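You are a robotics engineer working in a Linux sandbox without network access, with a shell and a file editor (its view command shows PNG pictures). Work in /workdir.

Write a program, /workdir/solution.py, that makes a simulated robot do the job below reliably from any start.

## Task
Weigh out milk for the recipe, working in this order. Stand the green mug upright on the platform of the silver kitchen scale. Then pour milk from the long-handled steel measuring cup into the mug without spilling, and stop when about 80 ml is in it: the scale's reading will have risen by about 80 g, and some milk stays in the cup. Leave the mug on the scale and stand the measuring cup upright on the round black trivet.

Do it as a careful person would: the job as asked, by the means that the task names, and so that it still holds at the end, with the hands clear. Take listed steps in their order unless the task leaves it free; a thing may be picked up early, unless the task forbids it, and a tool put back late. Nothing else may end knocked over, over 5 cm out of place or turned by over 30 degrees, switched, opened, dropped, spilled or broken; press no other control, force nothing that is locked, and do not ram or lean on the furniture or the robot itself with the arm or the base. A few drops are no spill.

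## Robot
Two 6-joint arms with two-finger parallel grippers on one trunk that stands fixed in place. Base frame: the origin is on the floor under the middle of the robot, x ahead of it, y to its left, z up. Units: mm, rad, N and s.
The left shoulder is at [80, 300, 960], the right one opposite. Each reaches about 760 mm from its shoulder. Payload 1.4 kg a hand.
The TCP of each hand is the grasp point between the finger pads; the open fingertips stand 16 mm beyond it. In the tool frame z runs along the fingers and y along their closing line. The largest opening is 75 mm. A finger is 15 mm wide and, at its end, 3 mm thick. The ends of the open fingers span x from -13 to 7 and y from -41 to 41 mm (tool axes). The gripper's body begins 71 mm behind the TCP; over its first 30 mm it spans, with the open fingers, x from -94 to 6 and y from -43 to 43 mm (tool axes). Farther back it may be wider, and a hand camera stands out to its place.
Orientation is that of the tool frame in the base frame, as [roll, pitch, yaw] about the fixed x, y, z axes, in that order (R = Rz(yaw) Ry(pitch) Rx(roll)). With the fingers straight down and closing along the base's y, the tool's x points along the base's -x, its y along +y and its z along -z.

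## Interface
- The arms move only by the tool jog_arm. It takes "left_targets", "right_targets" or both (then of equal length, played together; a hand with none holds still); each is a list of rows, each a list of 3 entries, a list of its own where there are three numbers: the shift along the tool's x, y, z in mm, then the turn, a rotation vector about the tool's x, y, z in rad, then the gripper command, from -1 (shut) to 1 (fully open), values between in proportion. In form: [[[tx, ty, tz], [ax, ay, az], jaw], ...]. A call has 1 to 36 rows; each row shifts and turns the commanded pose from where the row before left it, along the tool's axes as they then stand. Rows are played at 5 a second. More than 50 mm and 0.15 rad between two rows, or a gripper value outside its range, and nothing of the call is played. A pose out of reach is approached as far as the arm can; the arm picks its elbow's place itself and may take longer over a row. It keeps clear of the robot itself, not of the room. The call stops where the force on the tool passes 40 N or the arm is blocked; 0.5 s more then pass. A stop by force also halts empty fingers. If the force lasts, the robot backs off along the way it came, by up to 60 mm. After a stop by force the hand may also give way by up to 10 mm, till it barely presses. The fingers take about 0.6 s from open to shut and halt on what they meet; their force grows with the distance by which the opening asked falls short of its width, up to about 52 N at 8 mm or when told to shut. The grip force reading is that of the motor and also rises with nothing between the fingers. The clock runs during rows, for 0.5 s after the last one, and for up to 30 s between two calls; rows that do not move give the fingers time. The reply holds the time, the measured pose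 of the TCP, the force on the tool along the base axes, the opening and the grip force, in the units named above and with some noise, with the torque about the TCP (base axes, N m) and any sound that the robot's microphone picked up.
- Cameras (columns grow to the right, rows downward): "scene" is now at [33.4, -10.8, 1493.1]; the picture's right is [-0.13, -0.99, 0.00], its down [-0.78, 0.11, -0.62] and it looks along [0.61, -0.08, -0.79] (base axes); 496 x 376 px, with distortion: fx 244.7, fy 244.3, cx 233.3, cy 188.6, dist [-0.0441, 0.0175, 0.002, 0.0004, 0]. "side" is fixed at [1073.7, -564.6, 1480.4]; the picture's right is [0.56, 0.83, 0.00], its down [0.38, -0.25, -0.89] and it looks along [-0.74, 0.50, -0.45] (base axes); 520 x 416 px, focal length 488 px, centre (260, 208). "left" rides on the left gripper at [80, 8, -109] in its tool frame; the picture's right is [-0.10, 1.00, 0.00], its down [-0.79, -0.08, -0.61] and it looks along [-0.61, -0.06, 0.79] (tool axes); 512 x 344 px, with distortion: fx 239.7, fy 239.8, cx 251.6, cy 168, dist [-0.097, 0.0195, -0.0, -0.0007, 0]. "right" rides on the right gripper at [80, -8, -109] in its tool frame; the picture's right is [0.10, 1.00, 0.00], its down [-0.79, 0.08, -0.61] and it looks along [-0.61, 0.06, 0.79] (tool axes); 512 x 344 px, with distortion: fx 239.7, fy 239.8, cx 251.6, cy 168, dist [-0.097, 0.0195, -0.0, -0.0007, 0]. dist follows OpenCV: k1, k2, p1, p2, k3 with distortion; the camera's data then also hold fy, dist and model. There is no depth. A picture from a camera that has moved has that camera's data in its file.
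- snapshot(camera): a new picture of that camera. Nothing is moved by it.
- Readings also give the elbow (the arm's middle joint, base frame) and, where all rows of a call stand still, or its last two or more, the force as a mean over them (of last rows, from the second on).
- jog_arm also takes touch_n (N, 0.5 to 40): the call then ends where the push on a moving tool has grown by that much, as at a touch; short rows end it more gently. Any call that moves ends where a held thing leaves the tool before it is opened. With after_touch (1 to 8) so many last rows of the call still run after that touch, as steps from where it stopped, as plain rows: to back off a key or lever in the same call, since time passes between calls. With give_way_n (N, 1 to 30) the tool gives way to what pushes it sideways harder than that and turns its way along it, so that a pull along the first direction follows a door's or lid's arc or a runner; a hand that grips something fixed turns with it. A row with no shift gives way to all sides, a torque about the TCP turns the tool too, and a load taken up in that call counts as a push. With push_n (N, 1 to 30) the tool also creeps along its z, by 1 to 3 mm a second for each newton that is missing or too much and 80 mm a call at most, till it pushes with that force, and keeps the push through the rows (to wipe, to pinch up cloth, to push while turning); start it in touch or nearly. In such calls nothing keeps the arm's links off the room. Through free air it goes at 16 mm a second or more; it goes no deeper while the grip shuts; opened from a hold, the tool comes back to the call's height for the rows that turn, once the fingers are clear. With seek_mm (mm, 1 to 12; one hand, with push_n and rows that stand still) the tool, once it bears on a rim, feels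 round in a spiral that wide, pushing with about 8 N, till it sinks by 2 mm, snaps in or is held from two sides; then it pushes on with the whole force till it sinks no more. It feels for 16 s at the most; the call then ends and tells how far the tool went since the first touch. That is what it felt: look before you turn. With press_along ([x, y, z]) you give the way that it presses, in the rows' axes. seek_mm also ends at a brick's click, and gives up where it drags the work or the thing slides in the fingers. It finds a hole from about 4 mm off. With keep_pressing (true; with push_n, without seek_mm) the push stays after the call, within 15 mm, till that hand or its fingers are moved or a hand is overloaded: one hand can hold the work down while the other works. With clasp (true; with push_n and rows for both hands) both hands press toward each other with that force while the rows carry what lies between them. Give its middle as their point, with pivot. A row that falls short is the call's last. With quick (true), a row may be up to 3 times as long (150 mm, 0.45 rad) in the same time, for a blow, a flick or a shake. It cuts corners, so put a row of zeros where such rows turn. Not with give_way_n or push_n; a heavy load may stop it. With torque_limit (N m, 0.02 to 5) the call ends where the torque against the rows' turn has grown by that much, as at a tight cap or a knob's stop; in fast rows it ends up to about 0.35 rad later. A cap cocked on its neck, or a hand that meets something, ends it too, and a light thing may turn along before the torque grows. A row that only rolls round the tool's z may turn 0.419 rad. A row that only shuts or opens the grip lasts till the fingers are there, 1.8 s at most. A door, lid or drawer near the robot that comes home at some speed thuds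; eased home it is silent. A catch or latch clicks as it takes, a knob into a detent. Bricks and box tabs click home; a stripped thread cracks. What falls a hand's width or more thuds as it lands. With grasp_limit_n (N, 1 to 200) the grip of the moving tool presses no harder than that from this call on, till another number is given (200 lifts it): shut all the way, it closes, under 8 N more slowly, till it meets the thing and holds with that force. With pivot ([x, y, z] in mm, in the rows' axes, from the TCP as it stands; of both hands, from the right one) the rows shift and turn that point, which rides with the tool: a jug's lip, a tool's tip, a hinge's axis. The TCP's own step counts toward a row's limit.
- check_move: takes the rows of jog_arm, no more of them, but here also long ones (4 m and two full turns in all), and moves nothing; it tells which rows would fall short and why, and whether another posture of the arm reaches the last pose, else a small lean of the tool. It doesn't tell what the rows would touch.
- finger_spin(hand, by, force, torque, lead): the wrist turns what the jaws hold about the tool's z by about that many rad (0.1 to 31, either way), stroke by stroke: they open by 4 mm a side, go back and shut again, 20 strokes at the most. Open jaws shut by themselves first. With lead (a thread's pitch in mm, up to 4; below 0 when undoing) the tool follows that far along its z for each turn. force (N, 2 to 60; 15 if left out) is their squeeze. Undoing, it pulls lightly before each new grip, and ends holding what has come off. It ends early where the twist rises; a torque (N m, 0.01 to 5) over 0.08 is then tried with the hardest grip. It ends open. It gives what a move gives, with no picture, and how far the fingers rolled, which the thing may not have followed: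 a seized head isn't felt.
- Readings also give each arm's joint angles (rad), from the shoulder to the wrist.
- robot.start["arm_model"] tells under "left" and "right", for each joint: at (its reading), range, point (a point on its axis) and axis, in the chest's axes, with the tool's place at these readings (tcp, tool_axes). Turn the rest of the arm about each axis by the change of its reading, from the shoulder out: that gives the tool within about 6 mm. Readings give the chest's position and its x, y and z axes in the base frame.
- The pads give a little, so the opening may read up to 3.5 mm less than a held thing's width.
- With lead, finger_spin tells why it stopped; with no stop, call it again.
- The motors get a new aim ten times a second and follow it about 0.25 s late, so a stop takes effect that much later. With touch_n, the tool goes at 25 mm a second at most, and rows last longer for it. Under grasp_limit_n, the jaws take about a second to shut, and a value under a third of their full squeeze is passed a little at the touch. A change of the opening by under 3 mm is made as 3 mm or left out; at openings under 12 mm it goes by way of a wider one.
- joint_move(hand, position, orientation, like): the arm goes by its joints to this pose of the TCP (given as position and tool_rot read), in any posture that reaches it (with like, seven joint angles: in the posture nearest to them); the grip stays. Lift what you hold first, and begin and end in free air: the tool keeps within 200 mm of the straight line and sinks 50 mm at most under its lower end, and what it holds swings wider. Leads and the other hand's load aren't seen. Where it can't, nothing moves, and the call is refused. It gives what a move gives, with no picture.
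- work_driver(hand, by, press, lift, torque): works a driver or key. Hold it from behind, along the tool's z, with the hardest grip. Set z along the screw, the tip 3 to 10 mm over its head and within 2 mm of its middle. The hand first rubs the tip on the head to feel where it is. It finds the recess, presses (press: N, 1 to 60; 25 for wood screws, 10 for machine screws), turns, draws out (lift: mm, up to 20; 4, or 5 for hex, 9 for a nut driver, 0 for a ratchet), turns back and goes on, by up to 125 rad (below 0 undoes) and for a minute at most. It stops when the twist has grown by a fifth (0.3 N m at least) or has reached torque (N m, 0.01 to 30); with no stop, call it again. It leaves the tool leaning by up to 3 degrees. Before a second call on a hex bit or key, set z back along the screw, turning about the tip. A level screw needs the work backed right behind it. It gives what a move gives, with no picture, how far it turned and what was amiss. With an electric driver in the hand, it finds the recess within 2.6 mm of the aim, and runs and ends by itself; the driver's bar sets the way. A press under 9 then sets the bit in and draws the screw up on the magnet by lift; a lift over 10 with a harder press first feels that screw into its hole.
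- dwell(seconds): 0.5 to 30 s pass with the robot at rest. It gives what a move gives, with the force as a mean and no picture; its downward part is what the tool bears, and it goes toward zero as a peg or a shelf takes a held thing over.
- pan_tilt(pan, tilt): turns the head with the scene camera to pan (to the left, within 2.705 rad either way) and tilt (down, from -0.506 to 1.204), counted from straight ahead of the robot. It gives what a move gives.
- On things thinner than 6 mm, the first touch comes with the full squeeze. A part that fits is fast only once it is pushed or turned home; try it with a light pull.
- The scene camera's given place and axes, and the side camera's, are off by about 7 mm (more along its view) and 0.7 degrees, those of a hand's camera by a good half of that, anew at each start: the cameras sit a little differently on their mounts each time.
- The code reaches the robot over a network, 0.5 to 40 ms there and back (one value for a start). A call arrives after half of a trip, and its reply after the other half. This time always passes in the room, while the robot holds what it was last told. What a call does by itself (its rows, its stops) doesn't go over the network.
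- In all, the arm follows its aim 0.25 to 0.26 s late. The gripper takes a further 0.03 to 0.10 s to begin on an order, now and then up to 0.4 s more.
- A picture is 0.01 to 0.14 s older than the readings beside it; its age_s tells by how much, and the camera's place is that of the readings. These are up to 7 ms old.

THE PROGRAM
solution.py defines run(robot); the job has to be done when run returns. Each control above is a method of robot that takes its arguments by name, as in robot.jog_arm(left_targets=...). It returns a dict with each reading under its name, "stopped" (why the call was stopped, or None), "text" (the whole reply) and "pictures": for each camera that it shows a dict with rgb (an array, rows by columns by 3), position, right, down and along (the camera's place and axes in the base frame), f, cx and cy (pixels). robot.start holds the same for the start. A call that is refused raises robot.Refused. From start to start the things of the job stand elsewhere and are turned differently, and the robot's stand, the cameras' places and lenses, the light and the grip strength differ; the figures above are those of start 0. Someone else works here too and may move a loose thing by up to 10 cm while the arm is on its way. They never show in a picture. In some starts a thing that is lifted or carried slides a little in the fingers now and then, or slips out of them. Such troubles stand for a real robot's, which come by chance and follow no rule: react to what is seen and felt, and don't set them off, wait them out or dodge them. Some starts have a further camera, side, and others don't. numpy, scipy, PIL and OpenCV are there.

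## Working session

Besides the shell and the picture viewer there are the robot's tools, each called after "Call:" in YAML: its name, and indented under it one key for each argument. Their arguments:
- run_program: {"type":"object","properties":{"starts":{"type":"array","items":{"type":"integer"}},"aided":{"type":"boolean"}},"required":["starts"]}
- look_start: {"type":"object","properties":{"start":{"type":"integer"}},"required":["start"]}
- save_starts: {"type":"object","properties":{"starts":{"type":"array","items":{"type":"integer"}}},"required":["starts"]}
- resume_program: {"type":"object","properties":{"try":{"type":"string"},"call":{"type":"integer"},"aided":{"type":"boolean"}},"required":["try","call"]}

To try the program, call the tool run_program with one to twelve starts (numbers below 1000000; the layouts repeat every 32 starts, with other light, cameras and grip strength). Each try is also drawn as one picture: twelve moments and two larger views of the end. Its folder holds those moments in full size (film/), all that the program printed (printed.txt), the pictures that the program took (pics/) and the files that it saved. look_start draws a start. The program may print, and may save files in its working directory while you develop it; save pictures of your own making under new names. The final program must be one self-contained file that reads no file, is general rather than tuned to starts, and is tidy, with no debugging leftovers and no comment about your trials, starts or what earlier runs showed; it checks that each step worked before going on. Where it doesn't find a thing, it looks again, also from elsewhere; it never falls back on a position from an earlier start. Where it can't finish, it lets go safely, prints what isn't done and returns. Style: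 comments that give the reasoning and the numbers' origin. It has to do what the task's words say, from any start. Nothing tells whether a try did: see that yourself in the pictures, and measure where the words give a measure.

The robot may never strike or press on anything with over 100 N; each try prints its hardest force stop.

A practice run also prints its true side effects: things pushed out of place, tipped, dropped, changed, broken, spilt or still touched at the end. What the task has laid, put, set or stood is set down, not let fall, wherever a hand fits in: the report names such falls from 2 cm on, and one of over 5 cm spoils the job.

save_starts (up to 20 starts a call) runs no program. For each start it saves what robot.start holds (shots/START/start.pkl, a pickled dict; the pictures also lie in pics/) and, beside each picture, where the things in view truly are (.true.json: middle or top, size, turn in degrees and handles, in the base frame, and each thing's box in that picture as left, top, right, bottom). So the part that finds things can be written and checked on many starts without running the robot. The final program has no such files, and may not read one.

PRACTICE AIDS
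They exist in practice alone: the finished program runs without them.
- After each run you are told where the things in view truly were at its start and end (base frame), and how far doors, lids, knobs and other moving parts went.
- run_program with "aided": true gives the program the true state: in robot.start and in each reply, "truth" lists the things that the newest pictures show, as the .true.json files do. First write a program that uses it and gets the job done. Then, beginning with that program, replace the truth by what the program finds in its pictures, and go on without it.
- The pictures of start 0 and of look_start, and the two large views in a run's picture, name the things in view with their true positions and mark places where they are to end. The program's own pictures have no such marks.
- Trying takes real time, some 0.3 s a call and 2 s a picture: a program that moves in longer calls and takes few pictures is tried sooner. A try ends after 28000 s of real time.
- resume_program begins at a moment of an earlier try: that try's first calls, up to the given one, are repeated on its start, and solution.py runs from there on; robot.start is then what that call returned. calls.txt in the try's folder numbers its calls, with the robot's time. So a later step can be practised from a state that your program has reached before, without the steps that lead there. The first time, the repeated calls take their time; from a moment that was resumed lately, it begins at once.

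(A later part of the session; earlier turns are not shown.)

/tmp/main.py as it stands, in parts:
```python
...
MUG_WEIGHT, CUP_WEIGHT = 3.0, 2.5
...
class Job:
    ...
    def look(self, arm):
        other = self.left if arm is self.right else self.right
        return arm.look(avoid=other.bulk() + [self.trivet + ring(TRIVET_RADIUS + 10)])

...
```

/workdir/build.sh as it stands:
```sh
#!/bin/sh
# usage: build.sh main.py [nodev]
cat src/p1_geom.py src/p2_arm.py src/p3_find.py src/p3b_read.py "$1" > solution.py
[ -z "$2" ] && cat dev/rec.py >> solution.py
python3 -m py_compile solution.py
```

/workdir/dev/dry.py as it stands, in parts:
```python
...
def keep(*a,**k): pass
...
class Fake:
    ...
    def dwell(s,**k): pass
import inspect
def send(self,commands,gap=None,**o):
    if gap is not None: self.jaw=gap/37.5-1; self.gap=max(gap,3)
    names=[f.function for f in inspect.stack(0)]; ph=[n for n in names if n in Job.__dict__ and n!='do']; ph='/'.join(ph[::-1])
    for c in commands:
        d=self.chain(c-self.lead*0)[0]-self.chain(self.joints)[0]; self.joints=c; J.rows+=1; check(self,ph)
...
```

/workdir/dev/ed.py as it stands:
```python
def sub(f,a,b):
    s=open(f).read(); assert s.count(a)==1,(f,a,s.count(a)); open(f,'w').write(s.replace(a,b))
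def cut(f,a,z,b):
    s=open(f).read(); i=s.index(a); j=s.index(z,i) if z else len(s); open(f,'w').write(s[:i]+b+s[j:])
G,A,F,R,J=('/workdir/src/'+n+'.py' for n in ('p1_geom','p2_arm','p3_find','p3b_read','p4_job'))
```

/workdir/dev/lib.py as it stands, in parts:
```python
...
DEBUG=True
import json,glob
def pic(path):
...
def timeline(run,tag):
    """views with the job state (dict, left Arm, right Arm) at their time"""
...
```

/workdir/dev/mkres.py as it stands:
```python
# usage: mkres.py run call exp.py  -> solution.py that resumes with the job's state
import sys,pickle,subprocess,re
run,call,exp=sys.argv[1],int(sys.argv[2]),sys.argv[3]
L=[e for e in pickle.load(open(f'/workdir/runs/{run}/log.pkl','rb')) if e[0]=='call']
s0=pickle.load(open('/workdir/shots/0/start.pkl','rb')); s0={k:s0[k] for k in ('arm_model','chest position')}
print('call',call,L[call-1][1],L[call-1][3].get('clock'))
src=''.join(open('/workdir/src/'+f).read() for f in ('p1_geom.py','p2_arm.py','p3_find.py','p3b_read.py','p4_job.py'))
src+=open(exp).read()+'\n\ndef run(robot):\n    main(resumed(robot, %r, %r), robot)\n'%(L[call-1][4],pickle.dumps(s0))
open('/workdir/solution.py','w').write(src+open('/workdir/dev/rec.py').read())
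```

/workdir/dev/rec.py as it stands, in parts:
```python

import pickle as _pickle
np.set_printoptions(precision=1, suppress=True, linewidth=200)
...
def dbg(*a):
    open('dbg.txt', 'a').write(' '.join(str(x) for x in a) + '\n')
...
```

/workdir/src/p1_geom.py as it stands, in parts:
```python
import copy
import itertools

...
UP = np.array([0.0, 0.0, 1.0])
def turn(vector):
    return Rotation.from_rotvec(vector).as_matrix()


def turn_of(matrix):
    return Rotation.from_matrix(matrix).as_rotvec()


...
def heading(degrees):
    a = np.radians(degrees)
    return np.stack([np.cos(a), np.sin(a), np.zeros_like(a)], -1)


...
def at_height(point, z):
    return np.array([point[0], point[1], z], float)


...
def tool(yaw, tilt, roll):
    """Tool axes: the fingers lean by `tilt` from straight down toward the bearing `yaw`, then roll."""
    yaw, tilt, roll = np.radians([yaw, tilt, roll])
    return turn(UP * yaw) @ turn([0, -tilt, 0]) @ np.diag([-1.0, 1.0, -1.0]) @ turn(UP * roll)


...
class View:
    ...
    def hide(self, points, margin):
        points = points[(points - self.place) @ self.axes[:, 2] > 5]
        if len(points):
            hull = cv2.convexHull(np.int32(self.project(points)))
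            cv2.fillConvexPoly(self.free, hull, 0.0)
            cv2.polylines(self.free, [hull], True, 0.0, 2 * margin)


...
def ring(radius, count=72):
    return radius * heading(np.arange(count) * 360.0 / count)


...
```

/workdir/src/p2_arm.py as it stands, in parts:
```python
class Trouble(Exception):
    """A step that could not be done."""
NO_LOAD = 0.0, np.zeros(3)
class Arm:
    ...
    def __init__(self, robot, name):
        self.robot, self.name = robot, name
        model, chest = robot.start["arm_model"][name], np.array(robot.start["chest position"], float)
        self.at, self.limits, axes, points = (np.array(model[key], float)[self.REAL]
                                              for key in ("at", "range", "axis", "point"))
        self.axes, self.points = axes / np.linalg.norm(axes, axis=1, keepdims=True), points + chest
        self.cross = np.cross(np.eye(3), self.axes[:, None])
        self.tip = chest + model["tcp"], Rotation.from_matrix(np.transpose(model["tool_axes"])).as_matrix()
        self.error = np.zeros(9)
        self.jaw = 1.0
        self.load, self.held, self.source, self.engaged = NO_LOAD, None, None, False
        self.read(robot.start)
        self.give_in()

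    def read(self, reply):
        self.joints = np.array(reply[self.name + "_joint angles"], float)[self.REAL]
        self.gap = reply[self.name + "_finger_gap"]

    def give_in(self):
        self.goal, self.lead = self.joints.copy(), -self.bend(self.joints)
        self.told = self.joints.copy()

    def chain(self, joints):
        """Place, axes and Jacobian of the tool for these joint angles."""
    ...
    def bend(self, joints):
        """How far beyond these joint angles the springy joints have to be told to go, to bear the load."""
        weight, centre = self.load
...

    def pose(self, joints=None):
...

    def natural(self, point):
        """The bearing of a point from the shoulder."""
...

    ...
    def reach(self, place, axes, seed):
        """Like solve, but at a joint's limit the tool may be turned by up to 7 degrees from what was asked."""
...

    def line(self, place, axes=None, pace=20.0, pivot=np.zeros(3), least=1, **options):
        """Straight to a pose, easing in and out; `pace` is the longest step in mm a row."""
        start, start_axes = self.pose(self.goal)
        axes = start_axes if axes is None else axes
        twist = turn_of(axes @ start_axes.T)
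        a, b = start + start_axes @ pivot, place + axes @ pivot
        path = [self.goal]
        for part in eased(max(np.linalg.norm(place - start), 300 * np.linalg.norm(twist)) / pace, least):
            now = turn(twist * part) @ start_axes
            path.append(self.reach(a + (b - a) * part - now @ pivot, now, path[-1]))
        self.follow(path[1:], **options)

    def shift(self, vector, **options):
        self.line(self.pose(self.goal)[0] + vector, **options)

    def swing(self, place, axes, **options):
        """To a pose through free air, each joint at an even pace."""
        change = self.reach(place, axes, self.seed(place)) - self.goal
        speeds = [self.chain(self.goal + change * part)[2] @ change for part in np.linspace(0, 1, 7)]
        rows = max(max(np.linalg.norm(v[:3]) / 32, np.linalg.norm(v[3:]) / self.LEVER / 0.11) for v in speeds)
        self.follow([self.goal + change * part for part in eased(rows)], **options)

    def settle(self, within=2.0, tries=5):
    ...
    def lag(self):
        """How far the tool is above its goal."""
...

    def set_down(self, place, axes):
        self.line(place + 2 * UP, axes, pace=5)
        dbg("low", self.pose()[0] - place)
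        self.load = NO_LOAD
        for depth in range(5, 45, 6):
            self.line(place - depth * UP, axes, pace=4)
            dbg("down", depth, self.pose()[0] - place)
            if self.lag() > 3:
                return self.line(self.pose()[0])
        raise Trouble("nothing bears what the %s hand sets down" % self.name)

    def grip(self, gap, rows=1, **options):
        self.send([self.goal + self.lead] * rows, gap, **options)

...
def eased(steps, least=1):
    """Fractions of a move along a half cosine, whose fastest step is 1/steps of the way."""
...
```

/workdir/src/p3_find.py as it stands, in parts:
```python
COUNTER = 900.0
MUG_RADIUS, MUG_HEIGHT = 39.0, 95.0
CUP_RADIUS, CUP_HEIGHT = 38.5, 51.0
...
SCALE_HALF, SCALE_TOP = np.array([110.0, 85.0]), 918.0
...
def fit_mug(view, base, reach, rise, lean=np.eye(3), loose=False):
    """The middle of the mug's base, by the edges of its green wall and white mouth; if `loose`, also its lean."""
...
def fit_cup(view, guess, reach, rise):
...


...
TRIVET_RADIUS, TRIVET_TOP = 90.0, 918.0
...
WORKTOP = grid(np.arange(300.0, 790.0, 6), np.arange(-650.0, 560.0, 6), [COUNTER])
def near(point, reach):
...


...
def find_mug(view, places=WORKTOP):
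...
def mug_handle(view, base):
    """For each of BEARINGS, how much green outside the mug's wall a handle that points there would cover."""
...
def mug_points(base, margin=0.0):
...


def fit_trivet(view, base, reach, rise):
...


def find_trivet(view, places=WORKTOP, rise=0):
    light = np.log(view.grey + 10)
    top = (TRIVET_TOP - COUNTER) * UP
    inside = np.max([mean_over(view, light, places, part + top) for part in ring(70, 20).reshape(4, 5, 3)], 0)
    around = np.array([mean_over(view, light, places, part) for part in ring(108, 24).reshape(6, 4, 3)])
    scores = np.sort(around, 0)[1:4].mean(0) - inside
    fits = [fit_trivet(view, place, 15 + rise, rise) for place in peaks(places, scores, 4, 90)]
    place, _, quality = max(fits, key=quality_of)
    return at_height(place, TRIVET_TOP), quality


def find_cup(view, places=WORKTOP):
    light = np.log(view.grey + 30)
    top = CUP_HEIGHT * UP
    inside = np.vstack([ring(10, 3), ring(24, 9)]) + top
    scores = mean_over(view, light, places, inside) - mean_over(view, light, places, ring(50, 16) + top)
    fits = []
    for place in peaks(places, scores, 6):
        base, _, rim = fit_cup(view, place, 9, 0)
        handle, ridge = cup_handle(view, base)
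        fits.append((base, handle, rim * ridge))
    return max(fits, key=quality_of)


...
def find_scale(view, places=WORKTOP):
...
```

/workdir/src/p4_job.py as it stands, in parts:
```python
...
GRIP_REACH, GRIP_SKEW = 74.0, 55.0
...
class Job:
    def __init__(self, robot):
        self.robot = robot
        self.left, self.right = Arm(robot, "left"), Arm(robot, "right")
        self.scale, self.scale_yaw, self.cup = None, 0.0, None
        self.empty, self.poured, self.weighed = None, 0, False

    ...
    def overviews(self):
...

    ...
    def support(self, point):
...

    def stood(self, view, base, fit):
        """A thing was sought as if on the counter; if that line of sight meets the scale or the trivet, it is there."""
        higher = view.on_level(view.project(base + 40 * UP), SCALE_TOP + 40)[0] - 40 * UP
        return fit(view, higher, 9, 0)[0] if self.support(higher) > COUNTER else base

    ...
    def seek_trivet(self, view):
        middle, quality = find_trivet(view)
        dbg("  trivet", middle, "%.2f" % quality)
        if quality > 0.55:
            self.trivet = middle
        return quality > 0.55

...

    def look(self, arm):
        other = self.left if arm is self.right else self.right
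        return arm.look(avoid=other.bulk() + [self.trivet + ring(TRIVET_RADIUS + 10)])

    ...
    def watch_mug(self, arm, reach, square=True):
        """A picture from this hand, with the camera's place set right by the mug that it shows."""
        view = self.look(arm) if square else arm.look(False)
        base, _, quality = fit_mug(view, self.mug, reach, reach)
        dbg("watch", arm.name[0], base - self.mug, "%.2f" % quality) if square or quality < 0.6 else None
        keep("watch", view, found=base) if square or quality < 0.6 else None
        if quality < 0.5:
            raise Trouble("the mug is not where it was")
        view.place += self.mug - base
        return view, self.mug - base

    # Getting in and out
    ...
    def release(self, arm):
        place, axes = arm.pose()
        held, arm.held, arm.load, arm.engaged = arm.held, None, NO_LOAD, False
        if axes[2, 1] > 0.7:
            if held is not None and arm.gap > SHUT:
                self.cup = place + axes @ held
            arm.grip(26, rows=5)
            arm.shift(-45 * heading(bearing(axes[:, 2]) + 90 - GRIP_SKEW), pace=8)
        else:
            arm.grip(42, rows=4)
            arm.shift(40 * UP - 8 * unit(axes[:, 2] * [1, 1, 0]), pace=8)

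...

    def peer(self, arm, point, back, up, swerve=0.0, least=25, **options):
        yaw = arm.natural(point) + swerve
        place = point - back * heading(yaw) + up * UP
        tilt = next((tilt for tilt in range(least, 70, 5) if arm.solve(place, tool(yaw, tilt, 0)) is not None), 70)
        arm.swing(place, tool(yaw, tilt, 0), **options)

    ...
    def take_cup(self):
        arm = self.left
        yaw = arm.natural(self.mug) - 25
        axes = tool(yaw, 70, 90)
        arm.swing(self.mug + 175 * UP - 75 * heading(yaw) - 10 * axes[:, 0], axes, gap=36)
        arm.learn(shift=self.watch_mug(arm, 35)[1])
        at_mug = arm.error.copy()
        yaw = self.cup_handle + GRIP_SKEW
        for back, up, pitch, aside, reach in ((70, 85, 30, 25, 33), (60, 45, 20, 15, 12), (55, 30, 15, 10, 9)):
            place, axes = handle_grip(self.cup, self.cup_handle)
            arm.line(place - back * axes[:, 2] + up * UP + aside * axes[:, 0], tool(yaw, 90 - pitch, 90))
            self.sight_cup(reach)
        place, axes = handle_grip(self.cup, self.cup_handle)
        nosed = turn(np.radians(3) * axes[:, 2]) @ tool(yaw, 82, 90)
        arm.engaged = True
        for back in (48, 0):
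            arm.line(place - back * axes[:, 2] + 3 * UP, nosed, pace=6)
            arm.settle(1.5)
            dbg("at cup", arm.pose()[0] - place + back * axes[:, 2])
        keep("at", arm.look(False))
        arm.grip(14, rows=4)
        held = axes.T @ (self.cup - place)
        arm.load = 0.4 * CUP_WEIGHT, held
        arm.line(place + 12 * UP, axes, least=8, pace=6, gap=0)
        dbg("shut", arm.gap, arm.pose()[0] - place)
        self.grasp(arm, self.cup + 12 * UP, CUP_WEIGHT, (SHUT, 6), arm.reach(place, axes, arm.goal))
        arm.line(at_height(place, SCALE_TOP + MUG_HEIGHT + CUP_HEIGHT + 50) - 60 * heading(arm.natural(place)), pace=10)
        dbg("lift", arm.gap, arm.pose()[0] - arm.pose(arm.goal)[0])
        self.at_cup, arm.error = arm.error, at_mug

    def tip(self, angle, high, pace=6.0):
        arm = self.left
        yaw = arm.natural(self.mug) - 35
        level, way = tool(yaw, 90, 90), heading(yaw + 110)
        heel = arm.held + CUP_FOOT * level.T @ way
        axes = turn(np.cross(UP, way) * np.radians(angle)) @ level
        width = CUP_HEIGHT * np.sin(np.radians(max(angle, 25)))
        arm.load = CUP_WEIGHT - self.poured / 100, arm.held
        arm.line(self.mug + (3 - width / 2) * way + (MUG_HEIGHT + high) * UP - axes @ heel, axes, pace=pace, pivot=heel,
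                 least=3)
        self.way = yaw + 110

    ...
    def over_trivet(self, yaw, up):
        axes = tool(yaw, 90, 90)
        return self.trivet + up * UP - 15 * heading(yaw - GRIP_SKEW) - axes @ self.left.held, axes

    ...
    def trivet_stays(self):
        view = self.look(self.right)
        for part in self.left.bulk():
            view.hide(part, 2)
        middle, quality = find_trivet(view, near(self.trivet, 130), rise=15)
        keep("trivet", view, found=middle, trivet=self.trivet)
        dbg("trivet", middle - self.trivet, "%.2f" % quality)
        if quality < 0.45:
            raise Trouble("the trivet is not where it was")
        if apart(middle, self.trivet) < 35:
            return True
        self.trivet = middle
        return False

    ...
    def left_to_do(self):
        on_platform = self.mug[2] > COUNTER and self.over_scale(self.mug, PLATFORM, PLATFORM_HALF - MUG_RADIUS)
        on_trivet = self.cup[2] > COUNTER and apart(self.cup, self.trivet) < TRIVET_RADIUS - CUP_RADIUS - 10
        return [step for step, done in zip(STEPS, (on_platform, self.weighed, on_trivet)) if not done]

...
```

View /workdir/dev/a.png

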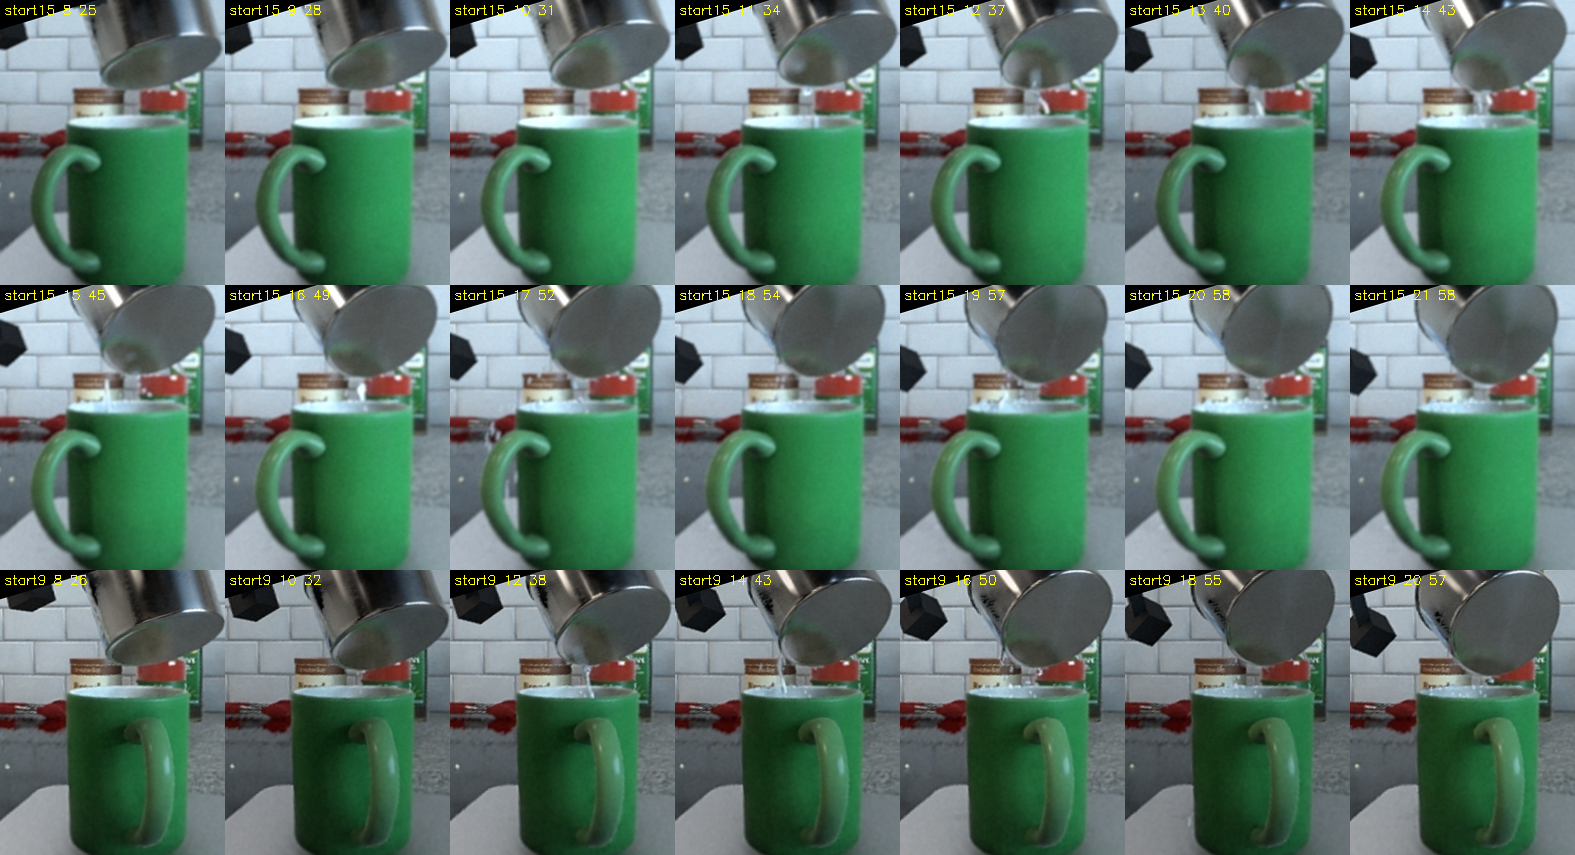

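```bash
cd /workdir; cat > src/expE.py <<'EOF'
def main(job, robot):
    arm = job.left
    place, axes = arm.pose(arm.goal)
    arm.load = CUP_WEIGHT, arm.held if arm.held is not None else axes.T @ (job.cup + 12 * UP - place)
    def jm(tag, place, axes):
        goal = arm.reach(place, axes, arm.goal); lead = arm.FRICTION * np.sign(goal - arm.joints) * (np.abs(goal - arm.joints) > 0.004); arm.goal = goal
        arm.told = arm.goal + arm.bend(arm.goal) + lead
        p, A, _ = arm.chain(arm.told); t = robot.last['clock']
        try:
            r = robot.joint_move(hand='left', position=p.tolist(), orientation=Rotation.from_matrix(A).as_euler('xyz').tolist(), like=np.insert(arm.told, 2, 0).tolist())
            arm.read(r); a = arm.pose()[0] - place; t = r['clock'] - t; arm.read(robot.dwell(seconds=0.5)); dbg(tag, '%.2f' % t, a, arm.pose()[0] - place, np.degrees(arm.joints - arm.goal))
        except robot.Refused as e: dbg(tag, 'refused', e)
    for d in (3, 10, 30, 100):
        place = place + d * UP - 0.3 * d * heading(arm.natural(place)); jm('up %d' % d, place, axes)
    for d in (1, 3, 6, -10):
        axes = turn(axes[:, 2] * np.radians(d)) @ axes; jm('roll %d' % d, place, axes)
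    for d in (30, 100):
        place = place + [0, -d, 0]; jm('side %d' % d, place, axes)
    dbg(robot.last['text'][-300:])
    arm.look(False); robot.snapshot(camera='scene')
EOF
python3 dev/mkres.py 022_start10 69 src/expE.py
```

```text
call 69 jog_arm 132.4
```

Call:
resume_program:
  try: "022_start10"
  call: 69
  aided: true

```text
start 10: the program ran to its end; ended at 151 s after 22 calls; force stops 0; side effects: cup is still touched; picture: runs/026_start10/film.png
truly, at the start (base frame, mm): mug middle [550.0, -336.0, 947.0], turned 9.0 degrees; kitchen scale pan top [638.0, -100.0, 918.0], turned -90.0 degrees; measuring cup middle [709.0, 23.0, 926.0], turned -90.0 degrees; trivet top [470.0, 192.0, 918.0], turned -46.0 degrees; trivet middle [470.0, 192.0, 909.0], turned -46.0 degrees; kitchen scale tare button middle [534.0, -155.0, 919.0], slid to -0.0 (shut 0.0, open 2.0); top right drawer unit drawer middle [609.0, -250.0, 781.0], slid to 0.0 (shut 0.0, open 475.0); kitchen scale middle [620.0, -100.0, 909.0], turned -90.0 degrees; second right drawer unit drawer middle [609.0, -250.0, 637.0], slid to 0.0 (shut 0.0, open 475.0); right base cupboard door middle [409.0, 151.0, 511.0], turned to 0.0 degrees (shut 0.0, open 108.0)
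truly, at the end (base frame, mm): mug middle [647.0, -110.0, 965.0], turned 2.0 degrees; kitchen scale pan top [638.0, -100.0, 918.0], turned -90.0 degrees; measuring cup middle [661.0, -92.0, 1098.0], turned -89.0 degrees; kitchen scale tare button middle [534.0, -155.0, 919.0], slid to -0.0 (shut 0.0, open 2.0); kitchen scale middle [620.0, -100.0, 909.0], turned -90.0 degrees; top right drawer unit drawer middle [609.0, -250.0, 781.0], slid to 0.0 (shut 0.0, open 475.0); second right drawer unit drawer middle [609.0, -250.0, 637.0], slid to 0.0 (shut 0.0, open 475.0); trivet middle [470.0, 192.0, 909.0], turned -46.0 degrees; lid middle [1020.0, -90.0, 1054.0], turned -80.0 degrees; jar of pasta sauce middle [1020.0, -90.0, 979.0], turned -80.0 degrees; herb jar lid middle [884.0, 193.0, 1028.0], turned 11.0 degrees; herb jar middle [884.0, 193.0, 967.0], turned 11.0 degrees; breadcrumb canister lid middle [1050.0, 20.0, 1019.0], turned -100.0 degrees
truly, parts that move: kitchen scale tare button slides from 0 (shut) to 2 (open) mm: -0 at the start, -0 to -0 on the way, -0 at the end; top right drawer unit drawer slides from 0 (shut) to 475 (open) mm: 0 at the start, 0 to 0 on the way, 0 at the end; second right drawer unit drawer slides from 0 (shut) to 475 (open) mm: 0 at the start, 0 to 0 on the way, 0 at the end; right base cupboard door turns from 0 (shut) to 108 (open) degrees: 0 at the start, 0 to 0 on the way, 0 at the end
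```

```bash
cd /workdir; cat runs/026*/dbg.txt | cut -c1-220 | head -14
```

```text
up 3 0.80 [-0.  -0.5 -1.5] [-0.  -0.5 -1.8] [ 0.   0.2 -0.1  0.1 -0.1 -0.5]
up 10 0.80 [ 0.7 -1.1 -0.8] [ 0.7 -1.1 -0.8] [-0.   0.3 -0.4  0.1 -0.3 -0.4]
up 30 0.80 [1.5 0.2 3.5] [ 0.8 -1.   3. ] [ 0.1  0.3 -0.4 -0.6  0.1 -0.4]
up 100 0.90 [-1.4  1.4 17.9] [-2.2  0.4 15.9] [ 0.  -1.  -0.4 -0.3 -0.1 -0.4]
roll 1 0.80 [-0.9  1.4 10.4] [-1.5  0.2 10.5] [ 0.  -0.6 -0.2 -0.3 -0.1 -0.3]
roll 3 0.80 [-0.5  1.1  9.3] [-1.1 -0.1  9.4] [ 0.  -0.5 -0.3 -0.2 -0.1 -0.3]
roll 6 0.80 [-1.   0.4 11.3] [-1.4  0.7  9.6] [-0.  -0.6 -0.1 -0.3 -0.  -0.4]
roll -10 0.80 [-0.6 -0.4  4.9] [-0.4 -0.5  5.5] [ 0.  -0.2 -0.2 -0.3 -0.1 -0.3]
side 30 0.80 [-3.1 -1.2 15. ] [-3.1 -1.3 15. ] [ 0.1 -0.9 -0.2 -0.6 -0.5 -0.3]
side 100 1.00 [-4.2 -2.9 12. ] [-4.  -3.  12.7] [ 0.3 -0.7 -0.1 -0.9 -0.4 -0.1]
 [0.03, 0.03, 0.05]
right_finger_gap: 0.0
right_grip_force: 45.8
right_joint angles: [0.014, 0.122, 0.0, 2.129, 0.199, 1.054, 1.353]
```

```bash
cd /workdir; cat > dev/t49.py <<'EOF'
exec(open('/workdir/dev/lib.py').read())
import os
for d in sorted(glob.glob('/workdir/runs/02[12]*')):
    run=os.path.basename(d); vs=timeline(run,'scene')
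    first=find_trivet(vs[0])
    # first scene view after the cup was put on the trivet
    v=next((v for v in vs if v.job.get('weighed')),None)
    if v is None: continue
    t={x['name']:x for x in v.last.get('truth',[])[::-1]}
    j=v.job; a=find_trivet(v,near(j['trivet'],130))
    w=copy.deepcopy(v); w.hide(j['cup']+np.vstack([ring(45),ring(45)+55*UP]),2); b=find_trivet(w,near(j['trivet'],130))
    v.hide(mug_points(j['mug']),2)
    cs=[find_cup(v,p) for p in (near(j['cup'],36),near(j['cup'],130),WORKTOP)]
    rim=fit_cup(v,cs[0][0],3,0)[2]
    c=t.get('measuring cup'); off=np.array(c['centre'])-43.5*heading(c['yaw'])-t['trivet']['centre'] if c and 'trivet' in t else np.zeros(3)
    print(run[4:],'%.2f'%first[1],(a[0]-first[0])[:2].round(),'%.2f'%a[1],(b[0]-first[0])[:2].round(),'%.2f'%b[1],'cup rim %.2f'%rim,*['%s %.2f'%((c[0]-j['cup'])[:2].round(),c[2]) for c in cs],'true off',off[:2].round())
EOF
python3 dev/t49.py
```

```text
Traceback (most recent call last):
  File "/workdir/dev/t49.py", line 15, in <module>
    c=t.get('measuring cup'); off=np.array(c['centre'])-43.5*heading(c['yaw'])-t['trivet']['centre'] if c and 'trivet' in t else np.zeros(3)
                                                                               ~~~~~~~~~~~^^^^^^^^^^
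KeyError: 'centre'
```

```bash
cd /workdir; sed -i "s/-t\['trivet'\]\['centre'\]/-np.array(t['trivet'].get('centre',t['trivet'].get('top')))/" dev/t49.py; python3 dev/t49.py
```

```text
start10 0.83 [-2. -1.] 0.63 [-1.  1.] 0.76 cup rim 0.64 [26. 14.] 0.49 [26. 14.] 0.49 [26. 14.] 0.49 true off [ 5. 17.]
start14 0.82 [-0.  0.] 0.82 [-0.  0.] 0.82 cup rim 0.90 [ 2. -0.] 0.75 [ 2. -1.] 0.75 [ 1. -0.] 0.75 true off [ 213. -116.]
start16 0.83 [-3. -3.] 0.64 [-11. -12.] 0.72 cup rim 0.37 [14. 10.] 0.34 [14. 10.] 0.34 [222.  59.] 0.27 true off [-11.   8.]
start3 0.76 [0. 1.] 0.77 [0. 1.] 0.77 cup rim 0.96 [ 8. -8.] 0.80 [ 8. -8.] 0.80 [ 8. -8.] 0.81 true off [186. -71.]
start30 0.76 [-2. -1.] 0.73 [-1. -0.] 0.72 cup rim 0.55 [ 6. 27.] 0.48 [ 6. 27.] 0.48 [ 6. 27.] 0.47 true off [-17. -20.]
start7 0.82 [-0. -1.] 0.63 [-7. -4.] 0.69 cup rim 0.62 [30.  9.] 0.50 [30.  9.] 0.50 [31.  9.] 0.50 true off [ 3. 11.]
start11 0.82 [-2. -0.] 0.62 [-50.  58.] 0.21 cup rim 0.78 [25.  1.] 0.61 [25.  1.] 0.61 [24.  1.] 0.61 true off [6. 8.]
start12 0.80 [-0. -1.] 0.64 [1. 1.] 0.73 cup rim 0.69 [25.  3.] 0.59 [25.  3.] 0.59 [25.  3.] 0.59 true off [ 9. 14.]
start13 0.73 [-22.  -8.] 0.43 [-0. -1.] 0.63 cup rim 0.60 [23. 14.] 0.49 [24. 14.] 0.49 [24. 14.] 0.49 true off [ 1. 16.]
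start15 0.74 [ 0. -0.] 0.56 [-14.  -8.] 0.60 cup rim 0.64 [26.  5.] 0.46 [26.  5.] 0.46 [26.  5.] 0.46 true off [4. 9.]
start17 0.78 [3. 4.] 0.64 [ 0. -1.] 0.71 cup rim 0.75 [ 1. 14.] 0.72 [ 1. 14.] 0.72 [ 1. 14.] 0.72 true off [-21.  19.]
start18 0.79 [0. 1.] 0.60 [-15.  -8.] 0.61 cup rim 0.70 [16. 10.] 0.56 [16. 10.] 0.56 [16. 10.] 0.56 true off [-8. 15.]
start19 0.82 [-1.  1.] 0.60 [-51.   5.] 0.30 cup rim 0.66 [28. -2.] 0.49 [28. -2.] 0.49 [28. -2.] 0.49 true off [-1.  3.]
start4 0.80 [1. 1.] 0.62 [-1. -0.] 0.70 cup rim 0.81 [ 6. 10.] 0.77 [ 6. 10.] 0.77 [ 6. 10.] 0.77 true off [-17.  13.]
start6 0.81 [-31.  -5.] 0.32 [-31.  -6.] 0.46 cup rim 0.75 [14. 10.] 0.63 [14. 10.] 0.63 [14. 10.] 0.63 true off [-6. 19.]
start8 0.75 [2. 2.] 0.70 [1. 2.] 0.70 cup rim 0.84 [16.  4.] 0.68 [16.  4.] 0.68 [16.  4.] 0.68 true off [-7.  9.]
start9 0.79 [1. 1.] 0.65 [-17.  -8.] 0.58 cup rim 0.77 [ 7. 10.] 0.64 [ 7. 10.] 0.64 [ 7. 10.] 0.64 true off [-14.  17.]
```

```bash
cd /workdir; cp -r src src_bak2; cat > /tmp/e1.py <<'EOF'
exec(open('/workdir/dev/ed.py').read())
cut(A,'    def send(self','    def line(self','''    def order(self, control, **arguments):
        """Call one of the robot's controls. Gives why it stopped or was refused, else None."""
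        try:
            reply = control(**arguments)
        except self.robot.Refused as refusal:
            return str(refusal)
        self.read(reply)
        return reply["stopped"] or ("out of reach" if "out of reach" in reply["text"] else None)

    def hop(self, joints):
        self.told, (place, axes, _) = joints, self.chain(joints)
        return self.order(self.robot.joint_move, hand=self.name, position=place.tolist(),
                          orientation=Rotation.from_matrix(axes).as_euler("xyz").tolist(),
                          like=np.insert(joints, 2, 0.0).tolist())

    def jog(self, steps):
        rows, (place, axes, _) = [], self.chain(self.told)
        for self.told, self.jaw in steps:
            ahead, ahead_axes, _ = self.chain(self.told)
            rows.append([(axes.T @ (ahead - place)).tolist(), turn_of(axes.T @ ahead_axes).tolist(), self.jaw])
            place, axes = ahead, ahead_axes
        stop = self.order(self.robot.jog_arm, **{self.name + "_targets": rows})
        if stop and "blocked" in stop:
            borne = self.chain(self.told - self.bend(self.told))[0]
            dbg("sag", self.chain(self.joints)[0] - borne)
            if np.linalg.norm(self.chain(self.joints)[0] - borne) < 35:
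                self.sagging = True
                return self.hop(self.told)
        return stop

    def send(self, commands, gap=None):
        gaps = np.linspace(37.5 * (self.jaw + 1), 37.5 * (self.jaw + 1) if gap is None else gap, len(commands) + 1)[1:]
        steps, last = [], self.told
        for joints, opening in zip(commands, gaps):
            joints = np.clip(joints + self.bend(joints), *(self.limits + [0.005, -0.005]).T)
            step = self.chain(joints)[2] @ (joints - last)
            parts = 1 + int(max(np.linalg.norm(step[:3]) / 44, np.linalg.norm(step[3:]) / self.LEVER / 0.135))
            jaw = -1.0 if opening < 12 else float(opening / 37.5 - 1)
            steps += [(between, jaw) for between in np.linspace(last, joints, parts + 1)[1:]]
            last = joints
        if self.sagging and gap is None and len(steps) <= 6:
            stops = (self.hop(joints) for joints, _ in steps[::-2][::-1])
        else:
            stops = (self.jog(steps[first:first + 36]) for first in range(0, len(steps), 36))
        for stop in filter(None, stops):
            self.give_in()
            raise Trouble("the %s arm was stopped: %s" % (self.name, stop))

    def follow(self, path, gap=None):
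        commands, mark = [], self.joints.copy()
        for joints in path:
            moving = np.abs(joints - mark) > 0.004
            self.lead = np.where(moving, self.FRICTION * np.sign(joints - mark), self.lead)
            mark = np.where(moving, joints, mark)
            commands.append(joints + self.lead)
        self.goal = path[-1]
        self.send(commands, gap)

''')
sub(A,'''NO_LOAD, None, None, False
''','''NO_LOAD, None, None, False
        self.sagging = False
''')
sub(A,'        self.load = NO_LOAD\n        for depth','        self.load, self.sagging = NO_LOAD, False\n        for depth')
sub(A,'''    def grip(self, gap, rows=1, **options):
        self.send([self.goal + self.lead] * rows, gap, **options)''','''    def grip(self, gap, rows):
        self.send([self.goal + self.lead] * rows, gap)''')
sub(A,'least=1, **options):\n        """Straight','least=1, gap=None):\n        """Straight')
sub(A,'self.follow(path[1:], **options)','self.follow(path[1:], gap)')
sub(A,'def shift(self, vector, **options):\n        self.line(self.pose(self.goal)[0] + vector, **options)','def shift(self, vector, pace=20.0):\n        self.line(self.pose(self.goal)[0] + vector, pace=pace)')
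sub(A,'def swing(self, place, axes, **options):','def swing(self, place, axes, gap=None):')
sub(A,'for part in eased(rows)], **options)','for part in eased(rows)], gap)')
sub(J,'least=25, **options):','least=25, gap=None):')
sub(J,'tool(yaw, tilt, 0), **options)','tool(yaw, tilt, 0), gap)')
cut(J,'    def stood(self','    def look(self, arm)','''    def stood(self, base, eye):
        """A thing was sought as if on the counter; if that line of sight meets the scale or the trivet, it is there."""
        ray = base + 40 * UP - eye
        higher = base + ray * (SCALE_TOP - COUNTER) / ray[2]
        return higher if self.support(higher) > COUNTER else base

    def seek_mug(self, view):
        base, _, quality = find_mug(view)
        dbg("  mug", base, "%.2f" % quality)
        if quality > 0.45:
            self.mug, self.mug_lean, self.mug_handle = base, np.eye(3), mug_handle(view, base)
        return quality > 0.45

    def seek_scale(self, view):
        if self.scale is None:
            middle, yaw, quality = find_scale(view)
            dbg("  scale", middle, "%.1f %.2f" % (yaw, quality))
            if quality > 0.48:
                self.scale, self.scale_yaw = middle, yaw
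        return self.scale is not None

    def seek_trivet(self, view):
        base, quality = None, 0.0
        if self.trivet is not None:
            base, _, quality = fit_trivet(view, at_height(self.trivet, COUNTER), 24, 0)
            dbg("  trivet near", base, "%.2f" % quality)
        if quality < 0.5:
            base, _, quality = find_trivet(view)
            dbg("  trivet", base, "%.2f" % quality)
            if quality < 0.63:
                return False
        self.trivet = at_height(base, TRIVET_TOP)
        return True

    def seek_cup(self, view):
        searches = [] if self.cup is None else [(near(self.cup, 36), 0.3), (near(self.cup, 130), 0.45)]
        for places, least in searches + [(WORKTOP, 0.65)]:
            base, handle, quality = find_cup(view, places)
            dbg("  cup", base, handle, "%.2f" % quality)
            if quality > least:
                self.cup, self.cup_handle = base, handle
                return True
        return False

    def survey(self):
        seekers = {"mug": self.seek_mug, "scale": self.seek_scale, "trivet": self.seek_trivet,
                   "measuring cup": self.seek_cup}
        eyes = {}
        for view in self.overviews():
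            for name, seek in seekers.items():
                if name not in eyes and seek(view):
                    eyes[name] = view.place
                if "mug" in eyes:
                    view.hide(mug_points(self.mug), 2)
            if len(eyes) == len(seekers):
                self.mug, self.cup = self.stood(self.mug, eyes["mug"]), self.stood(self.cup, eyes["measuring cup"])
                return
        raise Trouble("cannot see the " + ", the ".join(name for name in seekers if name not in eyes))

''')
sub(J,'self.scale, self.scale_yaw, self.cup = None, 0.0, None','self.scale, self.scale_yaw, self.trivet, self.cup = None, 0.0, None, None')
sub(F,'''    place, _, quality = max(fits, key=quality_of)
    return at_height(place, TRIVET_TOP), quality
''','''    return max(fits, key=quality_of)
''')
sub(J,'middle, quality = find_trivet(view, near(self.trivet, 130), rise=15)','middle, _, quality = find_trivet(view, near(self.trivet, 130), rise=15)')
sub(J,'        self.trivet = middle\n        return False','        self.trivet = at_height(middle, TRIVET_TOP)\n        return False')
sub(G,'import copy\n','')
cut(J,'        view = self.look(arm) if square','        view.place += self.mug','''        view = self.look(arm) if square else arm.look(False)
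        base, _, quality = fit_mug(view, self.mug, reach, reach)
        if quality < 0.58 and square:
            base, _, quality = max((base, _, quality), fit_mug(view, self.mug, 1.7 * reach, 1.7 * reach), key=quality_of)
        dbg("watch", arm.name[0], base - self.mug, "%.2f" % quality) if square or quality < 0.6 else None
        keep("watch", copy.deepcopy(view), found=base) if square or quality < 0.6 else None
        if quality < 0.5:
            raise Trouble("the mug is not where it was")
''')
sub('/workdir/dev/rec.py','import pickle as _pickle','import pickle as _pickle, copy')
sub('/workdir/dev/lib.py','import json,glob','import json,glob,copy')
sub(J,'axes, gap=36)','axes, gap=48)')
cut(J,'        nosed = turn','        dbg("shut"','''        nosed = turn(np.radians(3) * axes[:, 2]) @ tool(yaw, 75, 90)
        arm.engaged = True
        for back in (48, 0):
            arm.line(place - back * axes[:, 2] + 3 * UP, nosed, pace=6)
            arm.settle(1.5)
            dbg("at cup", arm.pose()[0] - place + back * axes[:, 2])
        keep("at", arm.look(False))
        if arm.lag() > 8:
            raise Trouble("the fingers have met the measuring cup's handle")
        arm.load = 0.4 * CUP_WEIGHT, axes.T @ (self.cup - place)
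        arm.line(place + 12 * UP, axes, pace=6, gap=0)
''')
sub(J,'''        arm.line(self.mug + (3 - width / 2) * way + (MUG_HEIGHT + high) * UP - axes @ heel, axes, pace=pace, pivot=heel,
                 least=3)''','''        ahead = np.interp(angle, [35, 50], [3, -1]) - width / 2
        arm.line(self.mug + ahead * way + (MUG_HEIGHT + high) * UP - axes @ heel, axes, pace=pace, pivot=heel, least=3)''')
sub(J,'return self.trivet + up * UP - 15 * heading(yaw - GRIP_SKEW) - axes @ self.left.held, axes','return self.trivet + up * UP - axes @ self.left.held, axes')
sub(J,'TRIVET_RADIUS - CUP_RADIUS - 10','TRIVET_RADIUS - CUP_RADIUS')
sub(J,'held, arm.held, arm.load, arm.engaged = arm.held, None, NO_LOAD, False','held, arm.held, arm.load, arm.engaged, arm.sagging = arm.held, None, NO_LOAD, False, False')
EOF
python3 /tmp/e1.py; ./build.sh src/p4_job.py; cat dev/dry.py
```

```text
# kinematic dry run over all layouts: reach and clearances
import sys,json,glob
exec(open('/workdir/dev/lib.py').read()); exec(open('/workdir/src/p4_job.py').read())
def keep(*a,**k): pass
def true_heel(j): return ''
src=open('/workdir/dev/t9.py').read(); exec(src[src.index('def balls'):src.index('CAMA=')].replace("""    for z in (16,0,-20): B.append((0,0,z,10+gap/2))
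    for x,z in ((-20,-20),(-40,-35),(-65,-48),(-85,-55),(0,-50)): B.append((x,0,z,24+gap/2))""","""    for x,z,t in ((0,10,7),(-3,-3,9),(-15,-20,10),(-35,-32,11),(-60,-48,12),(-82,-55,12),(0,-45,12)):
        for s in (-1,1): B.append((x,s*(gap+t)/2,z,t))""").replace("for y in (-35,0,35): B.append((x,y,-75,16))","for y in (-32,0,32): B.append((x,y,-73,12))"))
def truth(i):
    T={}
    for f in glob.glob(f'/workdir/shots/{i}/pics/*.true.json'):
        j=json.load(open(f)); 
        for t in (j if isinstance(j,list) else j['things']): T.setdefault(t['name'],{}).update(t)
    return T
class Fake:
    n=0
    def __init__(s,i): s.start=pickle.load(open(f'/workdir/shots/{i}/start.pkl','rb'))
    def dwell(s,**k): pass
import inspect
def send(self,commands,gap=None,**o):
    if gap is not None: self.jaw=gap/37.5-1; self.gap=max(gap,3)
    names=[f.function for f in inspect.stack(0)]; ph=[n for n in names if n in Job.__dict__ and n!='do']; ph='/'.join(ph[::-1])
    for c in commands:
        d=self.chain(c-self.lead*0)[0]-self.chain(self.joints)[0]; self.joints=c; J.rows+=1; check(self,ph)
def note(key,val):
    if val<RES.get(key,(1e9,))[0]: RES[key]=(round(val),CUR)
def check(arm,ph):
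    B=balls(arm,arm.joints,min(arm.gap,50)); other=J.right if arm is J.left else J.left; O=balls(other,other.joints,min(other.gap,50))
    def cupballs():
        p,A=J.left.pose(); c=p+A@J.left.held+25*A[:,1]; h=unit(p-c-25*A[:,1]); return np.array([np.r_[c,46]]+[np.r_[c+25*A[:,1]+h*k,10] for k in (95,120)])
    if J.has_cup and J.left.held is not None:
        if arm is J.left: C=cupballs(); note((ph,'cup-mug'),min(max(apart(C[0],J.true_mug)-78,C[0,2]-46-J.true_mug[2]-95),99))
        else: O=np.vstack([O,cupballs()])
    note((ph,arm.name[0]+' arm-arm'),(np.linalg.norm(B[:,None,:3]-O[None,:,:3],axis=2)-B[:,None,3]-O[None,:,3]).min())
    floor=np.array([J.support(b[:3]) if b[0]>270 else 0 for b in B]); note((ph,arm.name[0]+' floor'),(B[:,2]-B[:,3]-floor).min())
    m=J.true_mug
    if arm.held is None or J.has_cup:
        note((ph,arm.name[0]+' mug'),(np.maximum(np.hypot(B[:,0]-m[0],B[:,1]-m[1])-39,B[:,2]-m[2]-95)-B[:,3]).min())
    if not(J.has_cup and J.left.held is not None):
        c=J.cup; note((ph,arm.name[0]+' cup'),(np.maximum(np.hypot(B[:,0]-c[0],B[:,1]-c[1])-39,B[:,2]-c[2]-52)-B[:,3]).min())
Arm.send=send; Arm.look=lambda *a,**k:None; Arm.mount=lambda *a:None; Arm.picture=None; Arm.settle=lambda *a,**k:None; Arm.learn=lambda *a,**k:None; Arm.FRICTION=np.zeros(6); Arm.bend=lambda s,j:np.zeros(6)
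Arm.lag=lambda s: 4
for n in ('sight_scale','sight_cup','mug_in_hand','look'): setattr(Job,n,lambda *a,**k:None)
Job.overviews=lambda s:iter([None]); Job.sight_mug=lambda s,a,r:0; Job.watch_mug=lambda s,*a,**k:(None,np.zeros(3)); Job.spot_cup=lambda s,v,r:(np.zeros(3),np.array([1.,0,0]))
Job.trivet_stays=lambda s:True; Job.overview=lambda s:None; fit_cup=lambda v,p,*a:(p,0,0)
Job.weigh=lambda s,*a:int(300+max(0,np.degrees(np.arccos(min(1,s.left.pose()[1][2,1])))-50)*3.3 if s.has_cup and not s.poured>=78 else 300+s.poured)
RES={}; 
for i in (map(int,sys.argv[1:]) if sys.argv[1:] else range(32)):
    CUR=i; T=truth(i); J=Job(Fake(i)); rng=np.random.default_rng(); J.left.error,J.right.error=rng.normal(size=(2,9))*np.sqrt(Arm.DOUBT)*float(__import__('os').environ.get('ERR',0)); J.rows=0; J.has_cup=False
    S=np.array(T['kitchen scale pan']['top']); J.scale=S-[18,0,0]; J.trivet=np.array(T['trivet']['top']); J.cup=at_height(S+[71,166.5,0],900); J.cup_handle=-90.
    J.mug=at_height(np.array(T['mug']['centre'])-19*heading(T['mug']['yaw']),900); J.mug=J.mug+float(__import__('os').environ.get('MOVE',0))*heading(rng.uniform(-200,20)); J.mug_lean=np.eye(3); J.mug_handle=-np.abs(wrap(BEARINGS-T['mug']['yaw'])); J.true_mug=J.mug
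    out=[]; dbg=lambda *a: out.append(' '.join(map(str,a))) if str(a[0]).startswith(('plan','cup in')) else None
    rel=Job.release
    def release(s,arm):
        p,A=arm.pose()
        if s.has_cup: s.cup=at_height(p+A@arm.held,918)
        else: s.mug=s.true_mug=at_height(p+A@arm.held,918)
        rel(s,arm)
    J.release=lambda a:release(J,a)
    try:
        J.clear_hands(); J.do(STEPS[0]); J.clear_hands()
        if J.route_mug()[1][2]>900 and apart(J.mug,J.scale)>100: J.mug=J.true_mug=at_height(J.mug,900); J.do(STEPS[0]); J.clear_hands()
        J.has_cup=True; J.do(STEPS[1]); J.clear_hands()
    except Trouble as t:
        import traceback; out.append('TROUBLE %s %s'%(t,[f.name for f in traceback.extract_tb(t.__traceback__)][2:5]))
    print(i,S[:2].astype(int),J.trivet[:2].astype(int),J.rows//5,' | '.join(out))
for k,v in RES.items():
    if v[0]<30: print(k,v)
```

```bash
cd /workdir; time python3 dev/dry.py 2>&1 | grep -E "TROUBLE|^\(|Error|line" | cut -c1-150
```

```text
('clear_hands/withdraw', 'l floor') (-32, 10)
('clear_hands/withdraw', 'l mug') (13, 30)
('clear_hands/withdraw', 'r floor') (-29, 3)
('clear_hands/withdraw', 'r mug') (-10, 30)
('move_mug', 'r mug') (-28, 30)
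('move_mug/release/release', 'r mug') (-39, 30)
('take_cup', 'l floor') (0, 0)
('take_cup', 'l mug') (9, 31)
('take_cup', 'l cup') (3, 0)
('pour/tip', 'cup-mug') (11, 31)
('pour/tip', 'l arm-arm') (28, 16)
('pour/tip', 'l mug') (14, 0)
('pour/trickle/tip', 'cup-mug') (4, 0)
('pour/trickle/tip', 'l mug') (2, 31)
('put_cup', 'l floor') (1, 0)
('put_cup/release/release', 'l floor') (1, 0)
('put_cup/release/release', 'l cup') (10, 31)
('move_mug', 'l mug') (-24, 30)
('move_mug/release/release', 'l mug') (-29, 30)
real	1m26.277s
user	1m25.861s
sys	0m0.221s
```

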